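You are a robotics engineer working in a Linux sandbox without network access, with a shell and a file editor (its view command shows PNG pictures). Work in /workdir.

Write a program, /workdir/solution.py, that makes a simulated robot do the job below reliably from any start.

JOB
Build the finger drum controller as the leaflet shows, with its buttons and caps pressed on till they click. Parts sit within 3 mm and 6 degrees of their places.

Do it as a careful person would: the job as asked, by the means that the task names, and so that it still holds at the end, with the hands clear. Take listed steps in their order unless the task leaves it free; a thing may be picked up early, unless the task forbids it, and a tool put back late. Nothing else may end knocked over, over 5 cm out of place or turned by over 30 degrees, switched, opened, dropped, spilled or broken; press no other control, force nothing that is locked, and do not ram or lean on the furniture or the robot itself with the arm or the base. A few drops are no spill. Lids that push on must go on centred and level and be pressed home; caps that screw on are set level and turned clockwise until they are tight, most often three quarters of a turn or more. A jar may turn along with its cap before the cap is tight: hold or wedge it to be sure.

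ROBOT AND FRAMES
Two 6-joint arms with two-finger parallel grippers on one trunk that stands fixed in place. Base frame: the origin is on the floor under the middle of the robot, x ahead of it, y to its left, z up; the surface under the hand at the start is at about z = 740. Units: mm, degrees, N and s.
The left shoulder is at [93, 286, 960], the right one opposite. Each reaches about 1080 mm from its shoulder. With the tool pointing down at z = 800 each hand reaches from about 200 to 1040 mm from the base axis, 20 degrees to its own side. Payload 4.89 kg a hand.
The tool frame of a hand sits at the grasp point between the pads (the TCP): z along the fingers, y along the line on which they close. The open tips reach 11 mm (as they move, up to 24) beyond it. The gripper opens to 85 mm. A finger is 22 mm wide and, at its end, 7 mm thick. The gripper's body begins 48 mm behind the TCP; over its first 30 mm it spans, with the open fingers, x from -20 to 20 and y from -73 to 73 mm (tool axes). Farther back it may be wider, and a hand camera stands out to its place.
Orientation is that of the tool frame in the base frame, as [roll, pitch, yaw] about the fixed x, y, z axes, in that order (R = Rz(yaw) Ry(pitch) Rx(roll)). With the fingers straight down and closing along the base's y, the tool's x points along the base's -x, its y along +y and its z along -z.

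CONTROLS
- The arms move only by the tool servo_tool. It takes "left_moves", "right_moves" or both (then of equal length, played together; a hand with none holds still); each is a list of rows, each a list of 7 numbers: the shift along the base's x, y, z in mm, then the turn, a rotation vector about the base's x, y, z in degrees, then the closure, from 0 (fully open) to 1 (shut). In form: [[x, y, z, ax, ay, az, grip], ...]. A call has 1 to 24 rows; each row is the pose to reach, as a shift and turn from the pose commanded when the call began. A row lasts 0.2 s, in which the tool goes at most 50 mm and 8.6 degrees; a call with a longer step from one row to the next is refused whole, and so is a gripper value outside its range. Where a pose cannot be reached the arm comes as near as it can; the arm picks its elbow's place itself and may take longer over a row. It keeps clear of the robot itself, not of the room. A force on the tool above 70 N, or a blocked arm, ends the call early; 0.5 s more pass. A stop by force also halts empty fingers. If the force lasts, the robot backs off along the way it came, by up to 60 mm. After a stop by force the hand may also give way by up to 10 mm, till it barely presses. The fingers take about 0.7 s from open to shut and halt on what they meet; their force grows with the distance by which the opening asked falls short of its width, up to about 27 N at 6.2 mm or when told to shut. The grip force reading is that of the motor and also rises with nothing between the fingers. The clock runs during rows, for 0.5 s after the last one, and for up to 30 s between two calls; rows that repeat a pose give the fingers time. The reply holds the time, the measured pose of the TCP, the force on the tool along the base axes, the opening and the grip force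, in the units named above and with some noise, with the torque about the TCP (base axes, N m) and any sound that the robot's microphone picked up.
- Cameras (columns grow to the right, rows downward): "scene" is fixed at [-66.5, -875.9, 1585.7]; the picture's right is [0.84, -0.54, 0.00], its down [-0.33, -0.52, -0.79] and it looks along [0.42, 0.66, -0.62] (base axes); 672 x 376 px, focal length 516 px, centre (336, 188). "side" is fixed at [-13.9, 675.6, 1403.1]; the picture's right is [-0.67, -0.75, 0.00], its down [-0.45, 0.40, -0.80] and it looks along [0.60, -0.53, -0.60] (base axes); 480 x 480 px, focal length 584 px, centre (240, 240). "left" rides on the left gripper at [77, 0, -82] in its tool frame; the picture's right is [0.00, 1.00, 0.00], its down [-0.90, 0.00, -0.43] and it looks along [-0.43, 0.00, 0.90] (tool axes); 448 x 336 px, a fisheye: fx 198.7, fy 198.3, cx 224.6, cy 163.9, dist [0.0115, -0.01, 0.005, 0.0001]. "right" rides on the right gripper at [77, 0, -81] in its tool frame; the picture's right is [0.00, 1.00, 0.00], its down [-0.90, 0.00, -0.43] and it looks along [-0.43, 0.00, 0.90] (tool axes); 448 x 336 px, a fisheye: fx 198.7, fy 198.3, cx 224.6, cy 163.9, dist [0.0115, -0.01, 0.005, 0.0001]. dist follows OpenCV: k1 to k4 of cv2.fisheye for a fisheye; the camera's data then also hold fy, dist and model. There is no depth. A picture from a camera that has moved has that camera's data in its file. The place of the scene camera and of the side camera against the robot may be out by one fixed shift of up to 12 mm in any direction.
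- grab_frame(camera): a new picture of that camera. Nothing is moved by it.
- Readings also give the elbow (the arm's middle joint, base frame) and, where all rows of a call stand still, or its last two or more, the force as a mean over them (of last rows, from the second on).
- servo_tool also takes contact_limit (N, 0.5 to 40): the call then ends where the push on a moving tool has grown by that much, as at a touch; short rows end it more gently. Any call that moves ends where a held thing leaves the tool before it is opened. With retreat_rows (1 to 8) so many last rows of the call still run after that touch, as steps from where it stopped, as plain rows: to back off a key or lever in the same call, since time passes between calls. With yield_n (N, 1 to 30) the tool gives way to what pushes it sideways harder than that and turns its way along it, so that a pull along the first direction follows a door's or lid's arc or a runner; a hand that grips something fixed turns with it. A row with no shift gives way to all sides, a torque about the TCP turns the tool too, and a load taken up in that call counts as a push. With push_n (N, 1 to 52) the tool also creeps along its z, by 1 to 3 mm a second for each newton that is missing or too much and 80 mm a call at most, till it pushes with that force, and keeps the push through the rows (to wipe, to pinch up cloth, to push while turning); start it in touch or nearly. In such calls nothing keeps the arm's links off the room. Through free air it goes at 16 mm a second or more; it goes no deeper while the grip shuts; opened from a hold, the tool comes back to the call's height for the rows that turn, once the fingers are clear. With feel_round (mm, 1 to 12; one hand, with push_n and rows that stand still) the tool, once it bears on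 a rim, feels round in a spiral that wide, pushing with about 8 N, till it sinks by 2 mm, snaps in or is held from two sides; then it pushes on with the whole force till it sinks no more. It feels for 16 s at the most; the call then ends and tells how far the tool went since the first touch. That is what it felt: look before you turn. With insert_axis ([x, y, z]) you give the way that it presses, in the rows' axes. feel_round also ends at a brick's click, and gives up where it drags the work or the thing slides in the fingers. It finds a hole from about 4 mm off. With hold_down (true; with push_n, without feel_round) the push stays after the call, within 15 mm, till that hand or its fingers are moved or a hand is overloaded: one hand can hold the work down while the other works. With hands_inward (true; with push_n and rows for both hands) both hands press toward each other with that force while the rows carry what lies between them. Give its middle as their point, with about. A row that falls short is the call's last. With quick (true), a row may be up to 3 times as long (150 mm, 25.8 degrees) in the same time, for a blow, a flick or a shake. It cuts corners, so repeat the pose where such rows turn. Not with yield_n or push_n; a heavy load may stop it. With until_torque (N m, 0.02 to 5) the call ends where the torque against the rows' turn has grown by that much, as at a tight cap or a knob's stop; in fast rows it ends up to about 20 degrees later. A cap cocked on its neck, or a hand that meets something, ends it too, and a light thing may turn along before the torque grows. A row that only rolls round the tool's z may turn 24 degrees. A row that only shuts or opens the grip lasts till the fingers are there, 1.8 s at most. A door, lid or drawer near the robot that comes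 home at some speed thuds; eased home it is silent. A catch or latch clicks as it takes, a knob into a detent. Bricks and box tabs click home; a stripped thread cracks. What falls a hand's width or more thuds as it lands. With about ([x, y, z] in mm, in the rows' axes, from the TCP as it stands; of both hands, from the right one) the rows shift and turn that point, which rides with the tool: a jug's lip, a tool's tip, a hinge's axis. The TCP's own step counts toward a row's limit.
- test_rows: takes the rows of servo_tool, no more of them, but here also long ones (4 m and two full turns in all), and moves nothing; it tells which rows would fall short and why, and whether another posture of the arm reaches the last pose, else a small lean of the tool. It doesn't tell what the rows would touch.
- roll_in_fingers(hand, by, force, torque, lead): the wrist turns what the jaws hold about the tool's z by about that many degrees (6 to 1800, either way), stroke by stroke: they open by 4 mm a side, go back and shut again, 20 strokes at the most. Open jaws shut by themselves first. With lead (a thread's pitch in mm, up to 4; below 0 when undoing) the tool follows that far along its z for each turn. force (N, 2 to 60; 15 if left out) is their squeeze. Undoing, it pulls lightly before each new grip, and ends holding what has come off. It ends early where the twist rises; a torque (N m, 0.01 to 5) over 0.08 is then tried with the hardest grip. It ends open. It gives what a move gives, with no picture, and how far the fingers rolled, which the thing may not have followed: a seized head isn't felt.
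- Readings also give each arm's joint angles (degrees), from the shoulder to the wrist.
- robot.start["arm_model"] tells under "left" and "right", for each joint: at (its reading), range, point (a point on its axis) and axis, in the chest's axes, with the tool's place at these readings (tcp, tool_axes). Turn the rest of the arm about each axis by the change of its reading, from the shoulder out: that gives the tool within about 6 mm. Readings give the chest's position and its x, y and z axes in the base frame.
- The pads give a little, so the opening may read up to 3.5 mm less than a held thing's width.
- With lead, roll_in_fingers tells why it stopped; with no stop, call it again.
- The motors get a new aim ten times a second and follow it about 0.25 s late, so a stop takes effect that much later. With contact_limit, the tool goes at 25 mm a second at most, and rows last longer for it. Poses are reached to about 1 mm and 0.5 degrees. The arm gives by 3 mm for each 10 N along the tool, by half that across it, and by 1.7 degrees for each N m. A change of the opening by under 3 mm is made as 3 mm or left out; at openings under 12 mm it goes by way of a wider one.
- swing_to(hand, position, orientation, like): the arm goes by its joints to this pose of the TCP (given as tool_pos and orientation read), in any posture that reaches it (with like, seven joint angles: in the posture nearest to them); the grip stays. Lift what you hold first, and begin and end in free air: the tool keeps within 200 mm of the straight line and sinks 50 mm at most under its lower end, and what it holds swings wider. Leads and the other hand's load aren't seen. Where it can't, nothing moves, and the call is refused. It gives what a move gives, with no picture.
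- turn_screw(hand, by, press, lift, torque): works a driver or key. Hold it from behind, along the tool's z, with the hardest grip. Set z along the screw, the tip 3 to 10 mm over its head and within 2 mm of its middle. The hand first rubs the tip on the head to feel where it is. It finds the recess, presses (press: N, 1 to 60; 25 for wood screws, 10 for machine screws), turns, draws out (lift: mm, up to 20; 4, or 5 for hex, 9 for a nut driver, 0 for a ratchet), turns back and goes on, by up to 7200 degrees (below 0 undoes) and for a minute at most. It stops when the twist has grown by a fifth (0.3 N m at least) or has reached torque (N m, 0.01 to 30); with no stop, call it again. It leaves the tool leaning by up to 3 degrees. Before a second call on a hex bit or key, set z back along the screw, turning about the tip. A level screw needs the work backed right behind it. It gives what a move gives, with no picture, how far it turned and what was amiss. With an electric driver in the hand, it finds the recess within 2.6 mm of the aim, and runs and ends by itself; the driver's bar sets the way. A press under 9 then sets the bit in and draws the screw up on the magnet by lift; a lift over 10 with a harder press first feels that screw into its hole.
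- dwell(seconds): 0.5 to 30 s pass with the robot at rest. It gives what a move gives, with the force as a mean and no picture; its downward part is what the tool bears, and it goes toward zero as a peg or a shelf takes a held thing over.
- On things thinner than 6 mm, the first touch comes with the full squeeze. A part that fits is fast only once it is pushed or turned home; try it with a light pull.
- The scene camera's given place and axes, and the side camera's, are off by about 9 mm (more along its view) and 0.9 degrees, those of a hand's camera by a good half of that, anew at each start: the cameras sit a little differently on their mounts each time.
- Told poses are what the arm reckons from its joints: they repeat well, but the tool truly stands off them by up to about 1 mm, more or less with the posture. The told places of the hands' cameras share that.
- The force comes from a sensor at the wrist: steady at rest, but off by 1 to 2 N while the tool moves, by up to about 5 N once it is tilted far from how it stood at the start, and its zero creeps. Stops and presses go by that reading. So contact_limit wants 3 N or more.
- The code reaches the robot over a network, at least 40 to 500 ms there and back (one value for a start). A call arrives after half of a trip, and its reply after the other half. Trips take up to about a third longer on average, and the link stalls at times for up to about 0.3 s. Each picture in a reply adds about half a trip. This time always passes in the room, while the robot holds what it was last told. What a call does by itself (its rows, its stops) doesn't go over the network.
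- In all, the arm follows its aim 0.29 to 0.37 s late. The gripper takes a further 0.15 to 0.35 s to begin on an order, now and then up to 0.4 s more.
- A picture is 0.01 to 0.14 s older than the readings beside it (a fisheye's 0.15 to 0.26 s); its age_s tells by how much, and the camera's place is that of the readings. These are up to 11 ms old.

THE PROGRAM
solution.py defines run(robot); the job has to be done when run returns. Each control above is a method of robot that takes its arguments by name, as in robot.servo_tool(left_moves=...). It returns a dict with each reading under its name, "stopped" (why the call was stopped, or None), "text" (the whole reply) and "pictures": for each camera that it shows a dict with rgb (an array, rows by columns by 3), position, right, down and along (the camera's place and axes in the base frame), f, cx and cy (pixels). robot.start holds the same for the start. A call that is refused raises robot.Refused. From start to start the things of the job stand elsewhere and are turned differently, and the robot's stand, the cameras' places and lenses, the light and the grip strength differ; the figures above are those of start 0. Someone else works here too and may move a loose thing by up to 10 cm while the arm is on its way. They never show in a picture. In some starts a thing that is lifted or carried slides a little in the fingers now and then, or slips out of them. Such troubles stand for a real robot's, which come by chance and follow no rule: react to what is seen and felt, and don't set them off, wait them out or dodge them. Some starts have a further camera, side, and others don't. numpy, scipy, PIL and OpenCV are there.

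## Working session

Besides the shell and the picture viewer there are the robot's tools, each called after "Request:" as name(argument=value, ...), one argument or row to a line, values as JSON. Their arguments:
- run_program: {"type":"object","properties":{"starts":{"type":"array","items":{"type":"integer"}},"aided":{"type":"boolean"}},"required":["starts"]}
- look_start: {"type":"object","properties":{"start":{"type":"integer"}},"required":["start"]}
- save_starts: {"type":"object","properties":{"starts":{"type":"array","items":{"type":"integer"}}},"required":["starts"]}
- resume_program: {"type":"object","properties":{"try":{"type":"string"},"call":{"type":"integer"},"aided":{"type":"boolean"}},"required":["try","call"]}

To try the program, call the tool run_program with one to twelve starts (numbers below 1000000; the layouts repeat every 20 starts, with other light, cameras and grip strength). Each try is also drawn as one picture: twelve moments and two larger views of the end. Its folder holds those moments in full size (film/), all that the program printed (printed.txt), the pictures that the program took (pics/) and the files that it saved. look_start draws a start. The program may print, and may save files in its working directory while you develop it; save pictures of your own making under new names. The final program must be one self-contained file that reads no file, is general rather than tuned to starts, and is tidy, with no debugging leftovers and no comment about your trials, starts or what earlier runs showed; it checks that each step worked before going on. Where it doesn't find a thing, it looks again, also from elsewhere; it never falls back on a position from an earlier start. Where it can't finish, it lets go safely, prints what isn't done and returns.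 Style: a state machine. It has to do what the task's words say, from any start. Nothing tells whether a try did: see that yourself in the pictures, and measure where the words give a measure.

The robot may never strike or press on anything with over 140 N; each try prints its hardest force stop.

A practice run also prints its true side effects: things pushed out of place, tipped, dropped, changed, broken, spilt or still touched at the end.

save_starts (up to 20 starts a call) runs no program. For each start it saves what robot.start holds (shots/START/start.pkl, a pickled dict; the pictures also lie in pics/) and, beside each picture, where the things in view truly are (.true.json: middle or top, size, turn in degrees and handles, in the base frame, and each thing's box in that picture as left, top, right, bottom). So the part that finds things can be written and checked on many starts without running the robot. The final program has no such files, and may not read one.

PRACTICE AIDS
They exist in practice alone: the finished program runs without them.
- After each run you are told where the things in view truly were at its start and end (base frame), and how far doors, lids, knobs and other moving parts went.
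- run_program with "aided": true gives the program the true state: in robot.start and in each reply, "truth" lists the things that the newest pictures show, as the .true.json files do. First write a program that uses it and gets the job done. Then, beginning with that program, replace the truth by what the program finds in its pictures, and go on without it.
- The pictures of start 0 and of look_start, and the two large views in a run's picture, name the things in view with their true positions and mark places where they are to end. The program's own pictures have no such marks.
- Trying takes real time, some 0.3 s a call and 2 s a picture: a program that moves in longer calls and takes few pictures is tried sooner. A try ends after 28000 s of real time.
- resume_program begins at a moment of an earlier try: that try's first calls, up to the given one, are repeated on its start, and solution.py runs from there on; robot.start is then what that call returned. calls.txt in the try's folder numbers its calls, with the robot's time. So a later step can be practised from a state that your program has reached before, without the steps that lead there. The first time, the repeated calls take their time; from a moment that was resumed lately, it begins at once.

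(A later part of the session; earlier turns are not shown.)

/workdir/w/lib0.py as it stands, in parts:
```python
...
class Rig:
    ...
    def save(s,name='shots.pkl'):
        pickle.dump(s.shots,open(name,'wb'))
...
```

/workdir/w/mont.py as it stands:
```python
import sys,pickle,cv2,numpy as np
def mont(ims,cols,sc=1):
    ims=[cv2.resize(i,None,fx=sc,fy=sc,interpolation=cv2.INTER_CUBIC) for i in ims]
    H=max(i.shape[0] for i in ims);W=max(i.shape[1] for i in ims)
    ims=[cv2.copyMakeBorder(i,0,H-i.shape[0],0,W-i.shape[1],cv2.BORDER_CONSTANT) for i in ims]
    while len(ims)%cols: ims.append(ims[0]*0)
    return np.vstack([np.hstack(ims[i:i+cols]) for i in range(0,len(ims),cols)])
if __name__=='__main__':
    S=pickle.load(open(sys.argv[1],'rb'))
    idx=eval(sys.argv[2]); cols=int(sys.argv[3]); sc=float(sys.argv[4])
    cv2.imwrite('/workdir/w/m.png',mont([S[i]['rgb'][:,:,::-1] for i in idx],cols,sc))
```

```bash
cd /workdir && cat src/p2.py
```

```text
# ---------------------------------------------------------------- what stands on the table

@dataclass(eq=False)
class Part:
    model: Model
    pose: Pose

    @property
    def points(self):
        return self.pose(self.model.points)

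    @property
    def upright(self):
        return tilt_of(self.pose.R) < 1


class Relief:
    """The height of whatever stands at each place, on a grid of 1 mm."""
    CORNER, SIZE = np.array([-200, -1000]), (1500, 2100)

    def __init__(self, ground):
        self.heights = np.full(self.SIZE, ground, np.float32)
        self.ground = ground

    def raised(self, height):
        """The same, as if things of this height stood everywhere."""
        relief = copy(self)
        relief.ground += height
        return relief

    def add(self, points, margin=2):
        cells = np.round(points[:, :2] - self.CORNER).astype(np.int32)
        low, high = np.maximum(cells.min(0) - margin, 0), cells.max(0) + margin + 1
        window = self.heights[low[0]:high[0], low[1]:high[1]]
        if window.size:
            mask = np.zeros(window.shape, np.uint8)
            outline = cv2.convexHull(np.ascontiguousarray((cells - low)[:, ::-1], np.int32))
            cv2.fillConvexPoly(mask, outline, 1)
            cv2.polylines(mask, [outline], True, 1, 2 * margin - 1)
            np.maximum(window, mask * np.float32(points[:, 2].max()), out=window)

    def at(self, points):
        cells = np.clip(np.round(points[..., :2] - self.CORNER).astype(int), 0, np.array(self.SIZE) - 1)
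        return np.maximum(self.heights[cells[..., 0], cells[..., 1]], self.ground)

    def clearance(self, points):
        return float((points[:, 2] - self.at(points)).min())


class Bench:
    """Where things are, as last seen."""

    def __init__(self):
        self.board_z = NOMINAL_TABLE + BOARD_HEIGHT
        self.board = self.rails = None
        self.large = {}  # model: pose
        self.loose, self.mounted = [], []

    def relief(self, without=None):
        table = self.board_z - BOARD_HEIGHT
        relief = Relief(table)
        if self.board:
            relief.add(self.board(BOARD.points))
            # Tall things stand beside the table, and the leaflet leans back behind the board.
            for side in (-1, 1):
                relief.add(self.board(slab(side * 780, 130, 295, 280, 85)))
            for rise in range(0, 200, 20):
                relief.add(self.board(slab(0, 470 + rise, 480, 300, 1.9 * rise + 25)))
        if self.rails:
            relief.add(self.rails(slab(0, 0, 110, 90, -3)))
        for model, pose in self.large.items():
            if model is CASE and PANEL in self.inside:
                for wall in [slab(x, 0, 5, 81, 0) for x in (-110, 110)] + [slab(0, y, 115, 2, 0) for y in (-79, 79)]:
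                    relief.add(pose(wall))
            elif model is not without:
                relief.add(pose(model.points))
            if model is PANEL and model is not without:
                relief.add(pose(slab(0, 25, 40, 4, 14)))
            if model is CIRCUIT and model is not without:
                for x, y in ENCODERS + [FADER]:
                    relief.add(pose(drum(x, y, 3, 32.5)), 1)
        for part in self.loose + self.mounted:
            if part is not without:
                relief.add(part.points)
        return relief

    @property
    def inside(self):
        """The flat parts that lie within the case."""
        return [model for model in SHEETS if model in self.large and self.covers(CASE, self.large[model].p, -60)]

    def place(self, model, pose):
        """Notes a large part's pose; the case takes along what is in it."""
        if model is CASE and model in self.large:
            change = pose @ self.large[CASE].inverse()
            self.large.update({sheet: change @ self.large[sheet] for sheet in self.inside})
            for part in self.mounted:
                part.pose = change @ part.pose
        self.large[model] = pose

    def edges(self, model):
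        """A large part's edges that show at this stage of the work."""
        if model is PANEL:
            empty = [hole for hole in BUTTON_HOLES if not self.taken(self.large[PANEL]([*hole, 0]), 20)]
            outline = ("grey", 8, PANEL not in self.inside, PANEL.edges[0][3])
            return [outline] + [("grey", 8, True, hole_edge(hole)) for hole in empty]
        return model.edges + POST_EDGES * (model is CASE and not self.inside)

    def covers(self, model, points, margin):
        pose = self.board if model is BOARD else self.large.get(model)
        if pose is None:
            return np.zeros(np.shape(points)[:-1], bool)
        return (abs(pose.inverse()(points)[..., :2]) < model.points[:, :2].max(0) + margin).all(-1)

    def rests(self, model, point, doubt):
        """The ways a small part near this point may rest: orientation, height, and yaws that look different."""
        def on(z, rests=model.rests):
            return [(R, z + height, yaws) for R, height, yaws in rests]

        if not self.on_panel(point):
            return (on(self.board_z) * bool(self.covers(BOARD, point, doubt))
                    + on(self.board_z - BOARD_HEIGHT) * (not self.covers(BOARD, point, -doubt)))
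        panel = self.large[PANEL]
        holes = panel(np.c_[BUTTON_HOLES, np.zeros(len(BUTTON_HOLES))])
        distances = norm((holes - point)[:, :2], axis=1) - doubt
        filled = np.array([any(norm(part.pose.p - hole) < 5 for part in self.mounted) for hole in holes])
        return (on(panel.p[2]) + on(self.large[CASE].p[2]) * (not self.covers(PANEL, point, -doubt))
                + on(panel.p[2] + BUTTON_RIMS) * any(distances[filled] < 22)
                + on(panel.p[2], IN_HOLE) * (model in BUTTONS.values() and any(distances[~filled] < 9)))

    def on_panel(self, point):
        return PANEL in self.inside and self.covers(CASE, point, 4)

    def matcher(self, model, views, point, reach, step):
        """For a small part, which the case may partly hide."""
        if not self.covers(CASE, point, 4):
            views = [view.without(self.large[CASE](CASE.points)) for view in views]
        return Matcher(model, views, point, reach, step)

    def recognise(self, model, views, point):
        """The way of resting that fits best for a small part near a point."""
        matcher = self.matcher(model, views, point, 14, 1.0)
        found = [matcher.match(rot(0, 0, yaw) @ R, z) for R, z, yaws in self.rests(model, point, 16) for yaw in yaws]
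        possible = [match for match in found
                    if any(match.pose.p[2] == z for _, z, _ in self.rests(model, match.pose.p, 2))]
        return best_of(possible) if possible else found[0]._replace(quality=0)

    def refine(self, model, views, pose):
        """A small part's pose, more exactly; it leans on something where that fits clearly better."""
        matcher = self.matcher(model, views, pose.p, 7, 0.6)
        resting = matcher.polish(matcher.match(pose.R, pose.p[2]), [(0, 0, 6, 0)])
        askew = matcher.polish(resting, [(0, 0, 0, 3), (10, 0, 0, 0), (0, 10, 0, 0), (0, 0, 6, 0)], (1, 1, 0.4))
        differs = tilt_of(askew.pose.R @ resting.pose.R.T) > 12 or abs(askew.pose.p[2] - resting.pose.p[2]) > 3
        log("refine", resting.quality, askew.quality, tilt_of(askew.pose.R @ resting.pose.R.T), askew.pose.p - resting.pose.p)
        return askew if differs and askew.quality > 1.12 * resting.quality + 0.02 else resting

    def sightings(self, view, centre, radius, on_panel):
        """Places in a picture where a small part may be."""
        step = 1.5
        centre = np.r_[centre[:2], (self.large[PANEL].p[2] if on_panel else self.board_z - 4) + 12]
        if on_panel:
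            fixed = [slab(0, 25, 40, 4, 0, 14)] + [drum(x, y, 3.5, 0, 12) for x, y in ENCODERS + [FADER]]
            view = view.without(*map(self.large[PANEL], fixed), *[part.points for part in self.mounted])
        rgb, valid = view.overhead(centre, radius + 20, step)
        ticks = (np.arange(len(rgb)) - len(rgb) // 2) * step
        points = centre + np.stack([*np.meshgrid(ticks, ticks), np.zeros(valid.shape)], -1)
        local = self.board.inverse()(points)
        sight = view.camera.p - points
        usable = ((valid > 0.9) & (abs(local[..., 0]) < 470) & (local[..., 1] > -400) & (local[..., 1] < 185)
                  & (norm(sight[..., :2], axis=-1) < 1.1 * sight[..., 2]))
        if on_panel:
            usable &= self.covers(CASE, points, 12)
        else:
            for model, pose in self.large.items():
                for rise in (0, max(pose.p[2] - centre[2], 0)):
                    usable &= ~self.covers(model, points + sight * rise / sight[..., 2:], 4)
        found, coloured = [], np.zeros(valid.shape, bool)
        for model in SMALL_PARTS[:-1]:
            mask = ndimage.binary_opening((colour_share(rgb, model.colour) > 0.5) & usable, np.ones((4, 4)))
            coloured |= mask
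            labels, count = ndimage.label(ndimage.binary_dilation(mask, iterations=4))
            for label in range(1, count + 1):
                blob = mask & (labels == label)
                if blob.sum() * step ** 2 > 70:
                    found.append((model, points[blob].mean(0)))
        if not on_panel:  # a silver cap shows as a patch with edges in all directions
            strength, direction = edge_field(np.log(blur(rgb.mean(2), 0.8) + 10))
            usable &= ~ndimage.binary_dilation(coloured, iterations=7)
            strength = np.tanh(strength / 0.05) ** 2 * usable[..., None]
            signs = blur(strength, 5) - norm(blur(strength * direction, 5), axis=-1)
        else:  # or as a patch that is neither panel nor rim, once the holes are filled
            ground = self.large[CASE].inverse()(points - 11 * sight / sight[..., 2:])
            plain = sum(colour_share(blur(rgb, 1), colour) for colour in ("cream", "brown")) < 0.5
            plain &= usable & ~coloured & (abs(ground[..., :2]) < [113, 72]).all(-1)
            signs = blur(np.float32(plain), 4) * (len(self.mounted) >= len(BUTTON_HOLES))
        peaks = (signs == ndimage.maximum_filter(signs, 13)) & (signs > 0.3) & usable
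        found += [(ENCODER_CAP, point) for point in points[peaks]]
        return [(model, point) for model, point in found if norm((point - centre)[:2]) < radius]

    def scan(self, views, centre, radius, renew=0):
        """Adds the loose parts seen within a circle; those known within the smaller one have to be seen anew."""
        def close_views(point):
            cube = point + slab(0, 0, 10, 10, 0)
            seeing = sorted((view for view in views if view.sees(cube) == 1), key=lambda v: norm(v.camera.p - point))
            return [view for view in seeing[:4] if norm(view.camera.p - point) < 1.5 * norm(seeing[0].camera.p - point)]

        renewed = [part for part in self.loose if norm((part.pose.p - centre)[:2]) < renew and close_views(part.pose.p)]
        self.loose = [part for part in self.loose if part not in renewed]
        guesses = [(part.model, part.pose.p, part.pose) for part in renewed]
        for on_panel in (False, True) if PANEL in self.inside and self.covers(CASE, centre, 25) else (False,):
            guesses += [(*guess, None) for view in views for guess in self.sightings(view, centre, radius, on_panel)]
        tried = []
        for model, point, former in sorted(guesses, key=lambda guess: guess[0] is ENCODER_CAP):
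            seeing = close_views(point)
            if not seeing or self.taken(point, 14) or any(m is model and norm(p - point) < 8 for m, p in tried):
                continue
            tried.append((model, point))
            match = self.recognise(model, seeing, point)
            least = model.least_quality * (0.8 if former and model is not ENCODER_CAP else 1)
            if self.on_panel(point) and 0.3 * least < match.quality < least:
                match = best_of(self.refine(model, seeing, pose) for pose in (match.pose, former) if pose)
            if (match.quality > least and not self.taken(match.pose.p, 14)
                    and abs(self.board.inverse()(match.pose.p)[0]) < 460):
                log("   found", model.name, match.pose.p.round(), tilt_of(match.pose.R), match.quality, len(seeing))
                self.loose.append(Part(model, match.pose))

    def taken(self, point, radius):
        return any(norm((part.pose.p - point)[:2]) < radius for part in self.loose + self.mounted)


# ---------------------------------------------------------------- an arm

class Arm:
    GIVE = 0.3  # mm for each N along the tool

    def __init__(self, robot, side):
        self.robot, self.side, self.reading = robot, side, robot.start
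        self.aim, self.closure = self.tool, 0.0
        self.mount = Mount(self.tool.inverse() @ camera_pose(robot.start["pictures"][side]))
        self.camera_places = []
        self.load = None  # the held part, with its pose in the tool's frame
        self.clicks = 0
        model = robot.start["arm_model"][side]
        joints = np.array(model["point"])[[0, 1, 3, 4, 5, 6]]
        across = np.array(model["axis"][1])
        flat = joints - np.outer(joints @ across, across)
        self.base = joints[0] @ np.array(robot.start["chest axes"]) + robot.start["chest position"]
        self.span = norm(flat[2] - flat[1]) + norm(flat[3] - flat[2])
        self.wrist_link = abs((joints[5] - joints[4]) @ model["axis"][5])
        self.hand_length = abs((model["tcp"] - joints[4]) @ model["axis"][6])
        self.offset, self.forearm_offset = (joints[5] - joints[0]) @ across, (joints[3] - joints[4]) @ across

    @property
    def tool(self):
        angles = self.reading[self.side + "_orientation"]
        return Pose(np.array(self.reading[self.side + "_tool_pos"], float),
                    Rotation.from_euler("xyz", angles, degrees=True).as_matrix())

    @property
    def opening(self):
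        return self.reading[self.side + "_opening"]

    @property
    def lift(self):
        return self.reading[self.side + "_wrist_force"][2]

    def posture(self, pose):
        """How far a pose is from the joints' ends, the yaw by the way the wrist gets there, and the wrist's joints."""
        wrist = pose.p - self.hand_length * pose.R[:, 2]
        out = wrist - self.base
        bearing = heading(out) - np.degrees(np.arcsin(np.clip(self.offset / norm(out[:2]), -1, 1)))
        across = rot(0, 0, bearing)[:, 1]
        ahead = np.cross(pose.R[:, 2], across)
        inner = wrist - self.wrist_link * unit(ahead)
        stretch = norm(inner - self.base - self.offset * across)
        roll = np.degrees(np.arctan2(-pose.R[:, 0] @ across, pose.R[:, 1] @ across))
        slack = min(self.span - 8 - stretch, 2 * (166 - abs(roll)), 300 * (norm(ahead) - 0.35), stretch - 170)
        return slack, bearing + roll, np.array([wrist, inner, inner + self.forearm_offset * across])

    def slack(self, pose):
        return self.posture(pose)[0]

    def clearance(self, pose, relief, opening):
        """The least height of the hand and the wrist over what stands under them."""
        housing = np.vstack([drum(0, 0, 65, -30, count=8), drum(0, 0, 30, -65, count=6)])
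        joints = (self.posture(pose)[2][:, None] + housing).reshape(-1, 3)
        return min(relief.clearance(pose(hand_points(round(opening)))), relief.clearance(joints) - 10)

    def play(self, poses, **options):
        """One call. Tells whether it ended at a touch."""
        rows = [[*map(float, pose.p - self.aim.p), *map(float, rotvec(pose.R @ self.aim.R.T)), self.closure]
                for pose in poses]
        lift, moved = self.lift, norm(poses[-1].p - self.aim.p)
        self.reading = self.robot.servo_tool(**{self.side + "_moves": rows}, **options)
        self.aim, stopped = poses[-1], self.reading["stopped"]
        self.clicks += any(word in line for line in self.reading["text"].splitlines() if "heard" in line
                           for word in ("snap", "click"))
        error = np.r_[self.tool.p - self.aim.p, rotvec(self.tool.R @ self.aim.R.T)]
        if "feel_round" in options:
            self.aim = self.aim.shifted(error[:3] - UP * self.GIVE * max(self.lift - lift, 0))
        elif stopped and "contact_limit" in options and norm(error[:2]) < 3:
            self.aim = self.aim.shifted(UP * (error[2] - self.GIVE * max(self.lift - lift, 0)))
        elif stopped or any("out of reach" in key for key in self.reading):
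            self.aim = self.tool
            raise Fault(f"the {self.side} arm's move ended early: {stopped or 'out of reach'}")
        elif len(poses) > 2 and poses[-1] is poses[-2] and moved > 5 and not options:
            self.aim = self.aim.nudged(error * (0.2 if norm(error) < 2 else 1))
        return bool(stopped)

    def line(self, start, end):
        """Poses along a straight way, with the turn going round the side that the wrist allows."""
        ends = []
        for pose in (start, end):
            yaw, pitch, roll = Rotation.from_matrix(pose.R @ down(0)).as_euler("ZYX", degrees=True)
            near = self.posture(pose)[1]
            ends.append(np.r_[pose.p, near + wrap(yaw - near), -pitch, roll])
        way = ends[1] - ends[0]
        count = int(max(norm(way[:3]) / (30 if self.load else 45), (norm(way[3:5]) + abs(way[5])) / 8)) + 1
        return [Pose(x[:3], down(*x[3:])) for x in ends[0] + way * np.arange(1, count + 1)[:, None] / count]

    def follow(self, poses):
        poses = poses + poses[-1:] * 2
        while poses:
            count = len(poses) if len(poses) <= 22 else 18
            self.play(poses[:count])
            poses = poses[count:]

    def move(self, pose):
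        self.follow(self.line(self.aim, pose))

    def rise(self, height):
        self.move(self.aim.shifted(UP * height))

    def route(self, start, end, relief, opening):
        """A way up, across and down that is within reach and clear of everything, or None."""
        relief = relief.raised(BOARD_HEIGHT + 27)  # a part may have been moved into the way
        for rise, back in product((0, 12, 25, 50, 80, 120), (0, 70)):
            tops = [Pose(np.r_[pose.p[:2], max(pose.p[2], min(start.p[2], end.p[2]) + rise)], pose.R)
                    for pose in (start, end)]
            across = self.line(*tops)
            if back:
                middle = across[len(across) // 2]
                pull = back * unit((self.base - middle.p) * [1, 0, 0])
                corners = [tops[0], tops[0].shifted(pull), tops[1].shifted(pull), tops[1]]
                across = [pose for a, b in zip(corners, corners[1:]) for pose in self.line(a, b)]
            checked = [tops[0]] + across
            checked += [Pose((a.p + b.p) / 2, a.R) for a, b in zip(checked, across)]
            carried = self.load.pose(outline_of(self.load.model)) if self.load else np.zeros((1, 3))
            if all(self.slack(pose) > -4 and self.clearance(pose, relief, opening) > 6
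                   and relief.clearance(pose(carried)) > 6 for pose in checked):
                up = self.line(start, tops[0]) + [tops[0]] if tops[0].p[2] > start.p[2] else []
                return up + across + ([tops[1]] + self.line(tops[1], end) if tops[1].p[2] > end.p[2] else [])
        return None

    def travel(self, end, relief, opening=None):
        way = self.route(self.aim, end, relief, max(opening or 0, self.opening))
        if way is None:
            raise Fault(f"no clear way for the {self.side} arm")
        if opening is not None:
            self.closure = 1 - opening / 85
        self.follow(way)

    def lower(self, z, limit=4, rate=1.0, way=UP):
        """Down till it touches, to z at the most. Tells whether it touched."""
        while self.aim.p[2] > z + 0.7:
            depth = min(self.aim.p[2] - z, 24 * rate)
            count = int(np.ceil(depth / rate - 1e-6))
            if self.play([self.aim.shifted(-way * depth * (i + 1) / count) for i in range(count)], contact_limit=limit):
                return True
        return False

    def feel_in(self, width, force):
        self.play([self.aim] * 8, push_n=force, feel_round=width, insert_axis=[0, 0, -1])

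    def grip(self, opening):
        self.closure = 1 - opening / 85
        self.play([self.aim])

    def holds(self, width):
        return width - 4 < self.opening < width + 2.5

    def picture(self):
        picture = self.robot.grab_frame(camera=self.side)["pictures"][self.side]
        self.camera_places.append(self.tool.inverse()(picture["position"]))
        self.mount.place = Pose(np.mean(self.camera_places, 0), self.mount.place.R)
        view = View(picture, self.mount, self.opening)
        self.aim = view.tool
        return view

    def look(self, target, distance, relief, yaw=0, lean=0, roll=0):
        """A picture of a point, from as near to the asked side as the arm can get."""
        for more, turn in product((0, 10, -15, 20, -30, 30, 45), (1, 0.75, 0.5, 0)):
            home = heading(target - self.base)
            R = down(home + wrap(yaw - home) * turn, min(lean + more, 25), roll)
            for further in (0, 40, 80):
                pose = Pose(target - R @ (CAMERA_PLACE + CAMERA_AXIS * (distance + further)), R)
                if (self.slack(pose) > 0 and self.clearance(pose, relief, 85) > 8
                        and self.route(self.aim, pose, relief, 85)):
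                    self.travel(pose, relief, 85)
                    return self.picture()
        raise Fault(f"the {self.side} arm finds no place to look from")


@lru_cache(maxsize=None)
def outline_of(model):
    """Points of a carried part to test against what stands under it."""
    if model in SHEETS:
        return surface_points([[(-x, x) for x in model.points[:, :2].max(0)] + [(-3, -3)]], 12)
    return model.points
```

```bash
cd /workdir && grep -n "" runs/027_start67/log.txt | sed -n '/#3[4-8][0-9]/,$p' | head -60; python3 w/rec.py 027_start67 383 386 encoder | cut -c1-260
```

```text
226:     #341 [741.8, -58.4, 811.9] [0.0, -0.5, -0.1] 32.80 TOUCH
227:  !!!! Fault('the fingers met something over the encoder cap')
228:  == RECOVER #341 cpu 127
229:  == INSPECT #343 cpu 127
230:     found encoder cap [741. -59. 790.] 90.00 0.20 2
231:     found encoder cap [741. -59. 790.] 90.00 0.29 4
232:  refine 0.39 0.40 6.00 [ 0.03 -0.01  0.  ]
233:  inspect encoder cap [741.39 -59.21 789.92] 90.00 85.50
234:  == TURN_OVER #352 cpu 131
235:  turn over right -0.00 -0.00 [626.24  83.39 776.91] -105.00
236:  take 19 33 1.23 [-0.34  0.29  0.  ] 0.24
237:     #356 [741.5, -59.2, 811.5] [0.2, -0.2, -0.2] 32.50 TOUCH
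238:  !!!! Fault('the fingers met something over the encoder cap')
239:  == RECOVER #356 cpu 132
240:  == INSPECT #358 cpu 132
241:     found encoder cap [741. -59. 790.] 90.00 0.17 2
242:     found encoder cap [742. -59. 790.] 90.00 0.28 4
243:  refine 0.39 0.39 20.00 [ 0.11 -0.04  0.  ]
244:  inspect encoder cap [741.59 -59.29 789.92] 90.00 85.50
245:  == TURN_OVER #367 cpu 135
246:  turn over right -0.00 -0.00 [626.24  83.39 776.91] -105.00
247:  take 19 33 1.23 [-0.16  0.51  0.  ] 0.27
248:     #371 [741.4, -59.1, 811.7] [-0.4, -0.7, -0.1] 33.20 TOUCH
249:  !!!! Fault('the fingers met something over the encoder cap')
250:  == RECOVER #371 cpu 136
251:  == INSPECT #373 cpu 136
252:     found encoder cap [741. -59. 790.] 90.00 0.18 2
253:     found encoder cap [741. -59. 790.] 90.00 0.29 4
254:  refine 0.38 0.39 10.00 [ 0.07 -0.04  0.  ]
255:  inspect encoder cap [741.47 -59.16 789.92] 90.00 84.00
256:  == TURN_OVER #382 cpu 140
257:  turn over right -0.00 -0.00 [626.24  83.39 776.91] -105.00
258:  take 19 33 1.33 [-0.5   0.27  0.  ] 0.31
259:     #386 [740.9, -58.7, 812.0] [0.2, -0.6, -0.4] 33.70 TOUCH
260:  !!!! Fault('the fingers met something over the encoder cap')
261:  == RECOVER #386 cpu 141
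262:  == INSPECT #388 cpu 141
263:     found encoder cap [741. -59. 790.] 90.00 0.19 2
264:     found encoder cap [742. -59. 790.] 90.00 0.29 4
265:  refine 0.39 0.39 10.00 [ 0.1  -0.04  0.  ]
266:  inspect encoder cap [741.55 -59.35 789.92] 90.00 84.00
267:  == TURN_OVER #397 cpu 145
268:  turn over right -0.00 -0.00 [626.24  83.39 776.91] -105.00
269:  take 19 33 1.33 [-0.29  0.71  0.  ] 0.32
270:     #401 [740.8, -57.9, 811.8] [0.2, -0.1, -0.3] 33.70 TOUCH
271:  !!!! Fault('the fingers met something over the encoder cap')
272:  == RECOVER #401 cpu 146
273:  == INSPECT #403 cpu 146
274:     found encoder cap [740. -59. 790.] 90.00 0.18 2
275:     found encoder cap [741. -59. 790.] 90.00 0.29 4
276:  refine 0.38 0.39 10.00 [-0.21  0.06 -1.2 ]
277:  inspect encoder cap [741.44 -59.01 789.92] 90.00 85.50
278:  == TURN_OVER #412 cpu 149
279:  turn over right -0.00 -0.00 [626.24  83.39 776.91] -105.00
280:  take 19 33 1.23 [0.01 0.19 0.  ] 0.24
281:     #416 [741.4, -58.3, 812.0] [-0.2, -0.5, -0.5] 33.20 TOUCH
282:  !!!! Fault('the fingers met something over the encoder cap')
283:  == RECOVER #416 cpu 150
284:  == INSPECT #418 cpu 150
285:     found encoder cap [741. -59. 790.] 90.00 0.17 2
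383 r 22 [  -5.8    3.8  -21.2  -15.7    5.1 -154.     0.6] -> [741.9, -59.1, 834.8] [180.0, 0.3, 174.3] F [0.0, -0.2, -0.5] 33.7 
384 pic right [('silver en', [496.0, -80.0, 748.0], 109.0, 0), ('silver en', [742.0, -59.0, 790.0], -96.0, 90), ('silver en', [704.0, -140.0, 757.0], 177.0, 0), ('silver en', [863.0, -57.0, 791.0], 30.0, 0)]
385 r 3 [-0.8  0.6 -5.7  0.   0.3 -0.3  0.6] -> [741.0, -59.1, 829.7] [-180.0, 0.3, 173.8] F [-0.2, -0.6, -0.9] 33.7 
386 r 11 [  0.    0.  -20.1   0.    0.    0.    0.6] cont=5 -> [740.9, -58.7, 812.0] [179.9, 0.3, 173.8] F [0.2, -0.6, -0.4] 33.7 STOP
```

View /workdir/w/m.png

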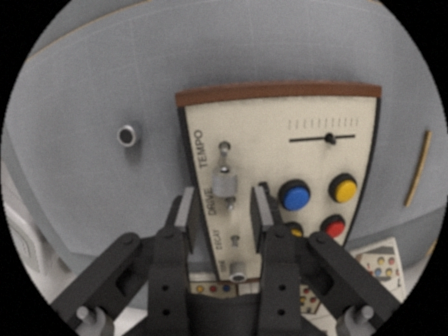

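```bash
cd /workdir && sed -n 1,215p src/p1.py; ls runs/027_start67; ls runs/027_start67/pics | tail -8
```

```text
"""Builds the finger drum controller: circuit board, top panel, six buttons, four encoder caps, fader cap.

The two hand cameras find everything by comparing their pictures with models of the kit's parts, after each has been
calibrated on a flat part. A state machine (Builder) then goes through the leaflet's steps: look at the part, turn it
upright if need be, take it, set it in by sight and touch, press it till it clicks, and check it. Whatever goes
otherwise than planned raises a Fault, upon which the hand is freed and the work goes on from what is then seen.

Units are mm, degrees and N. A part's own frame has X to the player's right, Y away from the player and Z up.
"""
from collections import Counter, namedtuple
from contextlib import suppress
from copy import copy
from dataclasses import dataclass, field
from enum import Enum, auto
from functools import cached_property, lru_cache
from itertools import product

import cv2
import numpy as np
from numpy.linalg import norm
from scipy import ndimage
from scipy.spatial.transform import Rotation

UP = np.array([0.0, 0.0, 1.0])


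class Fault(Exception):
    """A step did not work as planned."""


# ---------------------------------------------------------------- geometry

def rot(x, y, z):
    return Rotation.from_rotvec([x, y, z], degrees=True).as_matrix()


def rotvec(R):
    return Rotation.from_matrix(R).as_rotvec(degrees=True)


def unit(v):
    return v / (norm(v, axis=-1, keepdims=True) + 1e-9)


def wrap(angle):
    return (angle + 180) % 360 - 180


def heading(v):
    return np.degrees(np.arctan2(v[1], v[0]))


def tilt_of(R):
    return np.degrees(np.arccos(np.clip(R[2, 2], -1, 1)))


def swing(a, b):
    """The shortest turn that takes the direction a to b."""
    axis = np.cross(a, b)
    return rot(*unit(axis) * np.degrees(np.arctan2(norm(axis), np.dot(a, b))))


def down(yaw, lean=0.0, roll=0.0):
    """Fingers down; at yaw 0 the camera is on the robot's side, and a lean swings the fingers away from it."""
    return rot(0, 0, yaw) @ rot(0, -lean, 0) @ rot(roll, 0, 0) @ np.diag([-1.0, 1.0, -1.0])


def ramp(x, low, high):
    return np.clip((x - low) / (high - low), 0, 1)


class Pose(namedtuple("Pose", "p R")):
    def __call__(self, points):
        return np.asarray(points, float) @ self.R.T + self.p

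    def __matmul__(self, other):
        return Pose(self(other.p), self.R @ other.R)

    def inverse(self):
        return Pose(-self.p @ self.R, self.R.T)

    def shifted(self, by):
        return Pose(self.p + by, self.R)

    def nudged(self, x):
        return Pose(self.p + x[:3], rot(*x[3:6]) @ self.R)

    @property
    def yaw(self):
        return heading(self.R[:, 0])


def level(x, y, z, yaw=0.0):
    return Pose(np.array([x, y, z], float), rot(0, 0, yaw))


def box(xs, ys, zs):
    return np.array(list(product(xs, ys, zs)), float)


def slab(x, y, half_x, half_y, *zs):
    return box((x - half_x, x + half_x), (y - half_y, y + half_y), zs)


def drum(x, y, radius, *zs, count=24):
    a = np.arange(count) * 2 * np.pi / count
    return np.vstack([np.c_[x + radius * np.cos(a), y + radius * np.sin(a), np.full(count, z)] for z in zs])


def round_edge(x, y, radius, z, count, sign=1):
    """Points and tangents of an edge; the bright side lies to the left of the tangent."""
    points = drum(x, y, radius, z, count=count)
    return np.c_[points, sign * unit(np.cross(UP, points - [x, y, z]))]


def square_edge(x, y, half_x, half_y, z, step):
    corners = slab(x, y, half_x, half_y, z)[[0, 2, 3, 1]]
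    rows = []
    for a, b in zip(corners, np.roll(corners, -1, 0)):
        count = max(2, int(norm(b - a) / step))
        rows += [[*(a + (b - a) * (i + 1) / (count + 1)), *unit(b - a)] for i in range(count)]
    return np.array(rows)


# ---------------------------------------------------------------- the kit

# How a surface counts in a picture: as the part's colour, as dark, as a bright or dark mark; and its shade for edges.
COLOUR, BLACK, METAL = (1, 0, 0, 1), (-0.3, 1, 0, 0), (0.5, -0.05, 0, 1)
BRIGHT_MARK, DARK_MARK = (0, 0, 3, 0), (0, 0, -3, 0)
# Hue, its tolerance, and the least saturation.
HUES = {"red": (0, 9, 0.45), "orange": (21, 10, 0.45), "yellow": (45, 11, 0.55), "blue": (218, 22, 0.4),
        "green": (140, 35, 0.2), "cream": (40, 25, 0.08), "brown": (28, 22, 0.3)}

BUTTON_HOLES = [(x, y) for y in (-2, -50) for x in (-72, -24, 24)]
BUTTON_COLOURS = ["red", "yellow", "blue", "blue", "red", "yellow"]
ENCODERS = [(x, 52) for x in (-72, -24, 24, 72)]
FADER = (72, -30)
PINS = [(-88, -60), (88, 30)]
POSTS = [(0, 0), (88, -60), (88, 60), (-88, 60)]

# A small part: half its height, and how high over the panel its middle is when it first meets its place and at home.
Fit = namedtuple("Fit", "top entry home")
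# A way to pinch a part: the axis along which the fingers close (None: across its round side), its width there, and
# the points for the pads to bear on, drawn into its middle plane.
Pinch = namedtuple("Pinch", "axis width patch")


@dataclass(eq=False)
class Model:
    name: str
    colour: str
    solids: list  # convex bodies: points, surface
    marks: list  # flat marks: points, surface, the way they face
    edges: list = field(default_factory=list)  # picture channel, least step, has a side wall, points and tangents
    rests: tuple = ()  # the ways it can lie: orientation, height of its origin, yaws that look different
    fit: Fit = None
    pinches: tuple = ()
    least_quality: float = 0.27  # of a match that counts as a sighting

    @cached_property
    def points(self):
        return np.vstack([points for points, _ in self.solids])


def button(colour):
    return Model(colour + " button", colour,
                 [(drum(0, 0, 11.3, -13.5, 1.4), COLOUR), (drum(0, 0, 14.3, 1.4, 9.4), BLACK),
                  (np.vstack([drum(0, 0, 11, 9.4, 12), drum(0, 0, 3, 13.5)]), COLOUR)], [],
                 rests=((rot(0, 0, 0), 13.5, [0]), (rot(180, 0, 0), 13.5, [0]), (rot(77, 0, 0), 14, range(0, 360, 15))),
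                 fit=Fit(13.5, 13.5, -1.2),
                 pinches=(Pinch(None, 29, box([0], [0], np.arange(1.5, 10))), Pinch(2, 27, drum(0, 0, 2, 0, count=4))))


def hole_edge(hole):
    return round_edge(*hole, 11.8, 0, 20, -1)


BUTTONS = {colour: button(colour) for colour in ("red", "yellow", "blue")}
ENCODER_CAP = Model("encoder cap", "silver", [(drum(0, 0, 9.5, -8.5, 8.5), METAL)],
                    [(drum(0, 0, 9.5, 8.5), (0, -0.1, 0.4, 0), UP), (drum(0, 0, 7, 8.5), (0, 0.4, 0, 1), UP),
                     (drum(0, 0, 9.5, -8.5), (0, 0.1, 0, 0), -UP), (drum(0, 0, 3, -8.5), (0, 0.4, -0.8, 1), -UP)],
                    rests=((rot(0, 0, 0), 8.5, [0]), (rot(180, 0, 0), 8.5, [0]),
                           (rot(90, 0, 0), 9.5, range(0, 360, 15))),
                    fit=Fit(8.5, 20.5, 9.7), least_quality=0.15,
                    pinches=(Pinch(None, 19, box([0], [0], np.linspace(-8, 8, 13))),
                             Pinch(2, 17, box(range(-6, 7, 3), range(-6, 7, 3), [0]))))
FADER_CAP = Model("fader cap", "orange", [(slab(0, 0, 10.8, 6.8, -7, 7), COLOUR)],
                  [(slab(0, 0, 9.5, 1, 7), BRIGHT_MARK, UP), (slab(0, 0, 2.5, 2.5, -7), DARK_MARK, -UP)],
                  rests=((rot(0, 0, 0), 7, range(0, 180, 15)), (rot(180, 0, 0), 7, range(0, 180, 15)),
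                         (rot(90, 0, 0), 7, range(0, 360, 15)), (rot(0, 90, 0), 11, range(0, 360, 15))),
                  fit=Fit(7, 18, 9),
                  pinches=(Pinch(1, 14, box(range(-9, 10, 3), [0], range(-6, 7, 3))),
                           Pinch(0, 22, box([0], range(-6, 7, 3), range(-6, 7, 3))),
                           Pinch(2, 14, box(range(-9, 10, 3), range(-6, 7, 3), [0]))))
# The origins of the three large parts lie in their top faces.
RIM = square_edge(0, 0, 115, 81, 0, 4)
CASE = Model("case", "brown", [(slab(0, 0, 115, 81, 0), (0, 0.5, 0, 0))],
             [(slab(x, 0, 5, 81, 0), (3, 0, 0, 1), UP) for x in (-110, 110)]
             + [(drum(x, y, 4.5, -24), (10, 0, 0, 1), UP) for x, y in POSTS + PINS],
             [("warm", 3, True, RIM[abs(RIM[:, 0]) > 106]), ("not blue", 3, True, RIM[abs(RIM[:, 0]) < 102])])
POST_EDGES = [("warm", 4, True, np.vstack([round_edge(x, y, 4.3, -24, 16) for x, y in POSTS]))]
CIRCUIT = Model("circuit board", "green", [(slab(0, 0, 97, 69, 0), COLOUR)],
                [(slab(x, y, 5, 5, 3), (-1, 2, 0, 0), UP) for x, y in BUTTON_HOLES]
                + [(slab(72, -28, 6, 32, 6), (-1, 0, 0, 0), UP), (slab(4, 22, 12, 7, 10), (-1, 2, 0, 0), UP)],
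                [("green", 3, True, square_edge(0, 0, 97, 69, 0, 4)),
                 ("red", 6, False, np.vstack([round_edge(x, y, 5.5, 0, 14) for x, y in PINS]))])
PANEL = Model("top panel", "cream", [(slab(0, 0, 105, 76, 0), (0.5, -0.5, 0, 1))],
              [(drum(x, y, 11.5, 0), (-0.5, 1.5, 0, 0), UP) for x, y in BUTTON_HOLES]
              + [(slab(0, 25, 40, 4, 7), (-0.5, 1.5, 0, 0), UP)],
              [("grey", 8, True, square_edge(0, 0, 105, 76, 0, 4)),
               ("grey", 8, True, np.vstack([hole_edge(hole) for hole in BUTTON_HOLES]))])
BOARD = Model("project board", "brown", [(slab(0, 0, 390, 155, -9, 0), (3, 0, 0, 1))],
              [(slab(0, 0, 388.5, 153.5, 0), (0, 0, 0, 0), UP)])
SMALL_PARTS = [*BUTTONS.values(), FADER_CAP, ENCODER_CAP]

calls.txt
film
film.png
log.txt
pics
printed.txt
rec.pkl
solution.py
states.pkl
501_right.json
501_right.png
503_right.json
503_right.png
506_right.json
506_right.png
508_right.json
508_right.png
```

```bash
cd /workdir && sed -n 215,290p src/p1.py; ls runs/027_start67/pics | tail -14; python3 - <<'E'
from PIL import Image
import glob
fs=sorted(glob.glob('runs/027_start67/pics/*_right.png'))[-5:]
ims=[Image.open(f).crop((124,70,324,270)).resize((500,500),Image.LANCZOS) for f in fs]
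W=Image.new('RGB',(1500,1000))
for i,im in enumerate(ims): W.paste(im,((i%3)*500,(i//3)*500))
W.save('w/m.png'); print(fs)
E
```

```text
# A flat part: its origin's height over the project board as it is laid out and over the case's rim when it is in,
# how high over that it can first meet something, the place for the fingertips on its grip, the grip's width, and a
# bare spot that may be touched.
Sheet = namedtuple("Sheet", "laid_out home entry grip width bare")
SHEETS = {CIRCUIT: Sheet(1.7, -22.3, 24, (3, 22, 2), 14, (0, -26, 0)),
          PANEL: Sheet(11, -2, 16, (0, 25, 2), 8, (48, -26, 0))}
# The ways a button can rest in a hole, with heights over the panel; and how high the mounted buttons' rims are.
IN_HOLE = [(rot(tilt, 0, 0), height, range(0, 360, 20) if tilt % 180 else [0])
           for tilt, height in ((0, -1.2), (25, 4), (50, 8), (85, 10), (130, 10.5), (180, 9.5))]
BUTTON_RIMS = 8
CASE_HEIGHT, BOARD_HEIGHT, NOMINAL_TABLE = 34, 9, 740

Step = namedtuple("Step", "model place")
STEPS = ([Step(CIRCUIT, (0, 0)), Step(PANEL, (0, 0))]
         + [Step(BUTTONS[colour], hole) for colour, hole in zip(BUTTON_COLOURS, BUTTON_HOLES)]
         + [Step(ENCODER_CAP, shaft) for shaft in ENCODERS] + [Step(FADER_CAP, FADER)])


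# ---------------------------------------------------------------- the hand

def tip_reach(opening):
    """How far the fingertips stand beyond the TCP."""
    return float(np.interp(opening, [0, 30, 51, 70, 85], [24.3, 24, 21, 16, 11]))


def finger_boxes(opening):
    half, tip = opening / 2, tip_reach(opening)
    sizes = [(11, 0, 7.5, tip - 19, tip), (11, 0, 14, tip - 38, tip - 19), (19, -half / 2, 30, -48, tip - 38)]
    return [((-x, x), (side * (half + y0), side * (half + y1)), (z0, z1))
            for side in (-1, 1) for x, y0, y1, z0, z1 in sizes]


BODY_BOXES = [((-20, 20), (-73, 73), (-78, -48)), ((-38, 38), (-45, 45), (-190, -66))]
CAMERA_BOX = ((38, 100), (-25, 25), (-115, -68))
CAMERA_PLACE, CAMERA_AXIS = np.array([77.0, 0, -82]), np.array([-0.43, 0, 0.9])


def surface_points(boxes, step):
    return np.vstack([box(*[np.linspace(a, b, int(abs(b - a) / step) + 2) for a, b in spans]) for spans in boxes])


@lru_cache(maxsize=None)
def hand_points(opening):
    fingers = finger_boxes(opening)
    return np.vstack([surface_points(fingers[::3], 6), surface_points(fingers, 14),
                      surface_points(BODY_BOXES + [CAMERA_BOX], 22)])


# ---------------------------------------------------------------- pictures

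@dataclass
class Mount:
    """What is known of one hand camera: its told place on the tool, how it sits off that, and its colour cast."""
    place: Pose
    offset: np.ndarray = field(default_factory=lambda: np.zeros(6))
    balance: np.ndarray = None


def camera_pose(picture):
    u, _, v = np.linalg.svd(np.array([picture["right"], picture["down"], picture["along"]], float).T)
    return Pose(np.array(picture["position"], float), u @ v)


class View:
    """A picture of a hand's fisheye camera."""

    def __init__(self, picture, mount, opening):
        self.told = camera_pose(picture)
        self.tool = self.told @ mount.place.inverse()
        self.focal = np.array([picture["f"], picture["fy"]])
        self.centre = np.array([picture["cx"], picture["cy"]])
        self.dist = picture["dist"]
        self.set_offset(mount.offset)
        rgb = picture["rgb"].astype(np.float32)
        rows, cols = np.indices(rgb.shape[:2])
490_right.json
490_right.png
493_right.json
493_right.png
499_right.json
499_right.png
501_right.json
501_right.png
503_right.json
503_right.png
506_right.json
506_right.png
508_right.json
508_right.png
['runs/027_start67/pics/499_right.png', 'runs/027_start67/pics/501_right.png', 'runs/027_start67/pics/503_right.png', 'runs/027_start67/pics/506_right.png', 'runs/027_start67/pics/508_right.png']
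```

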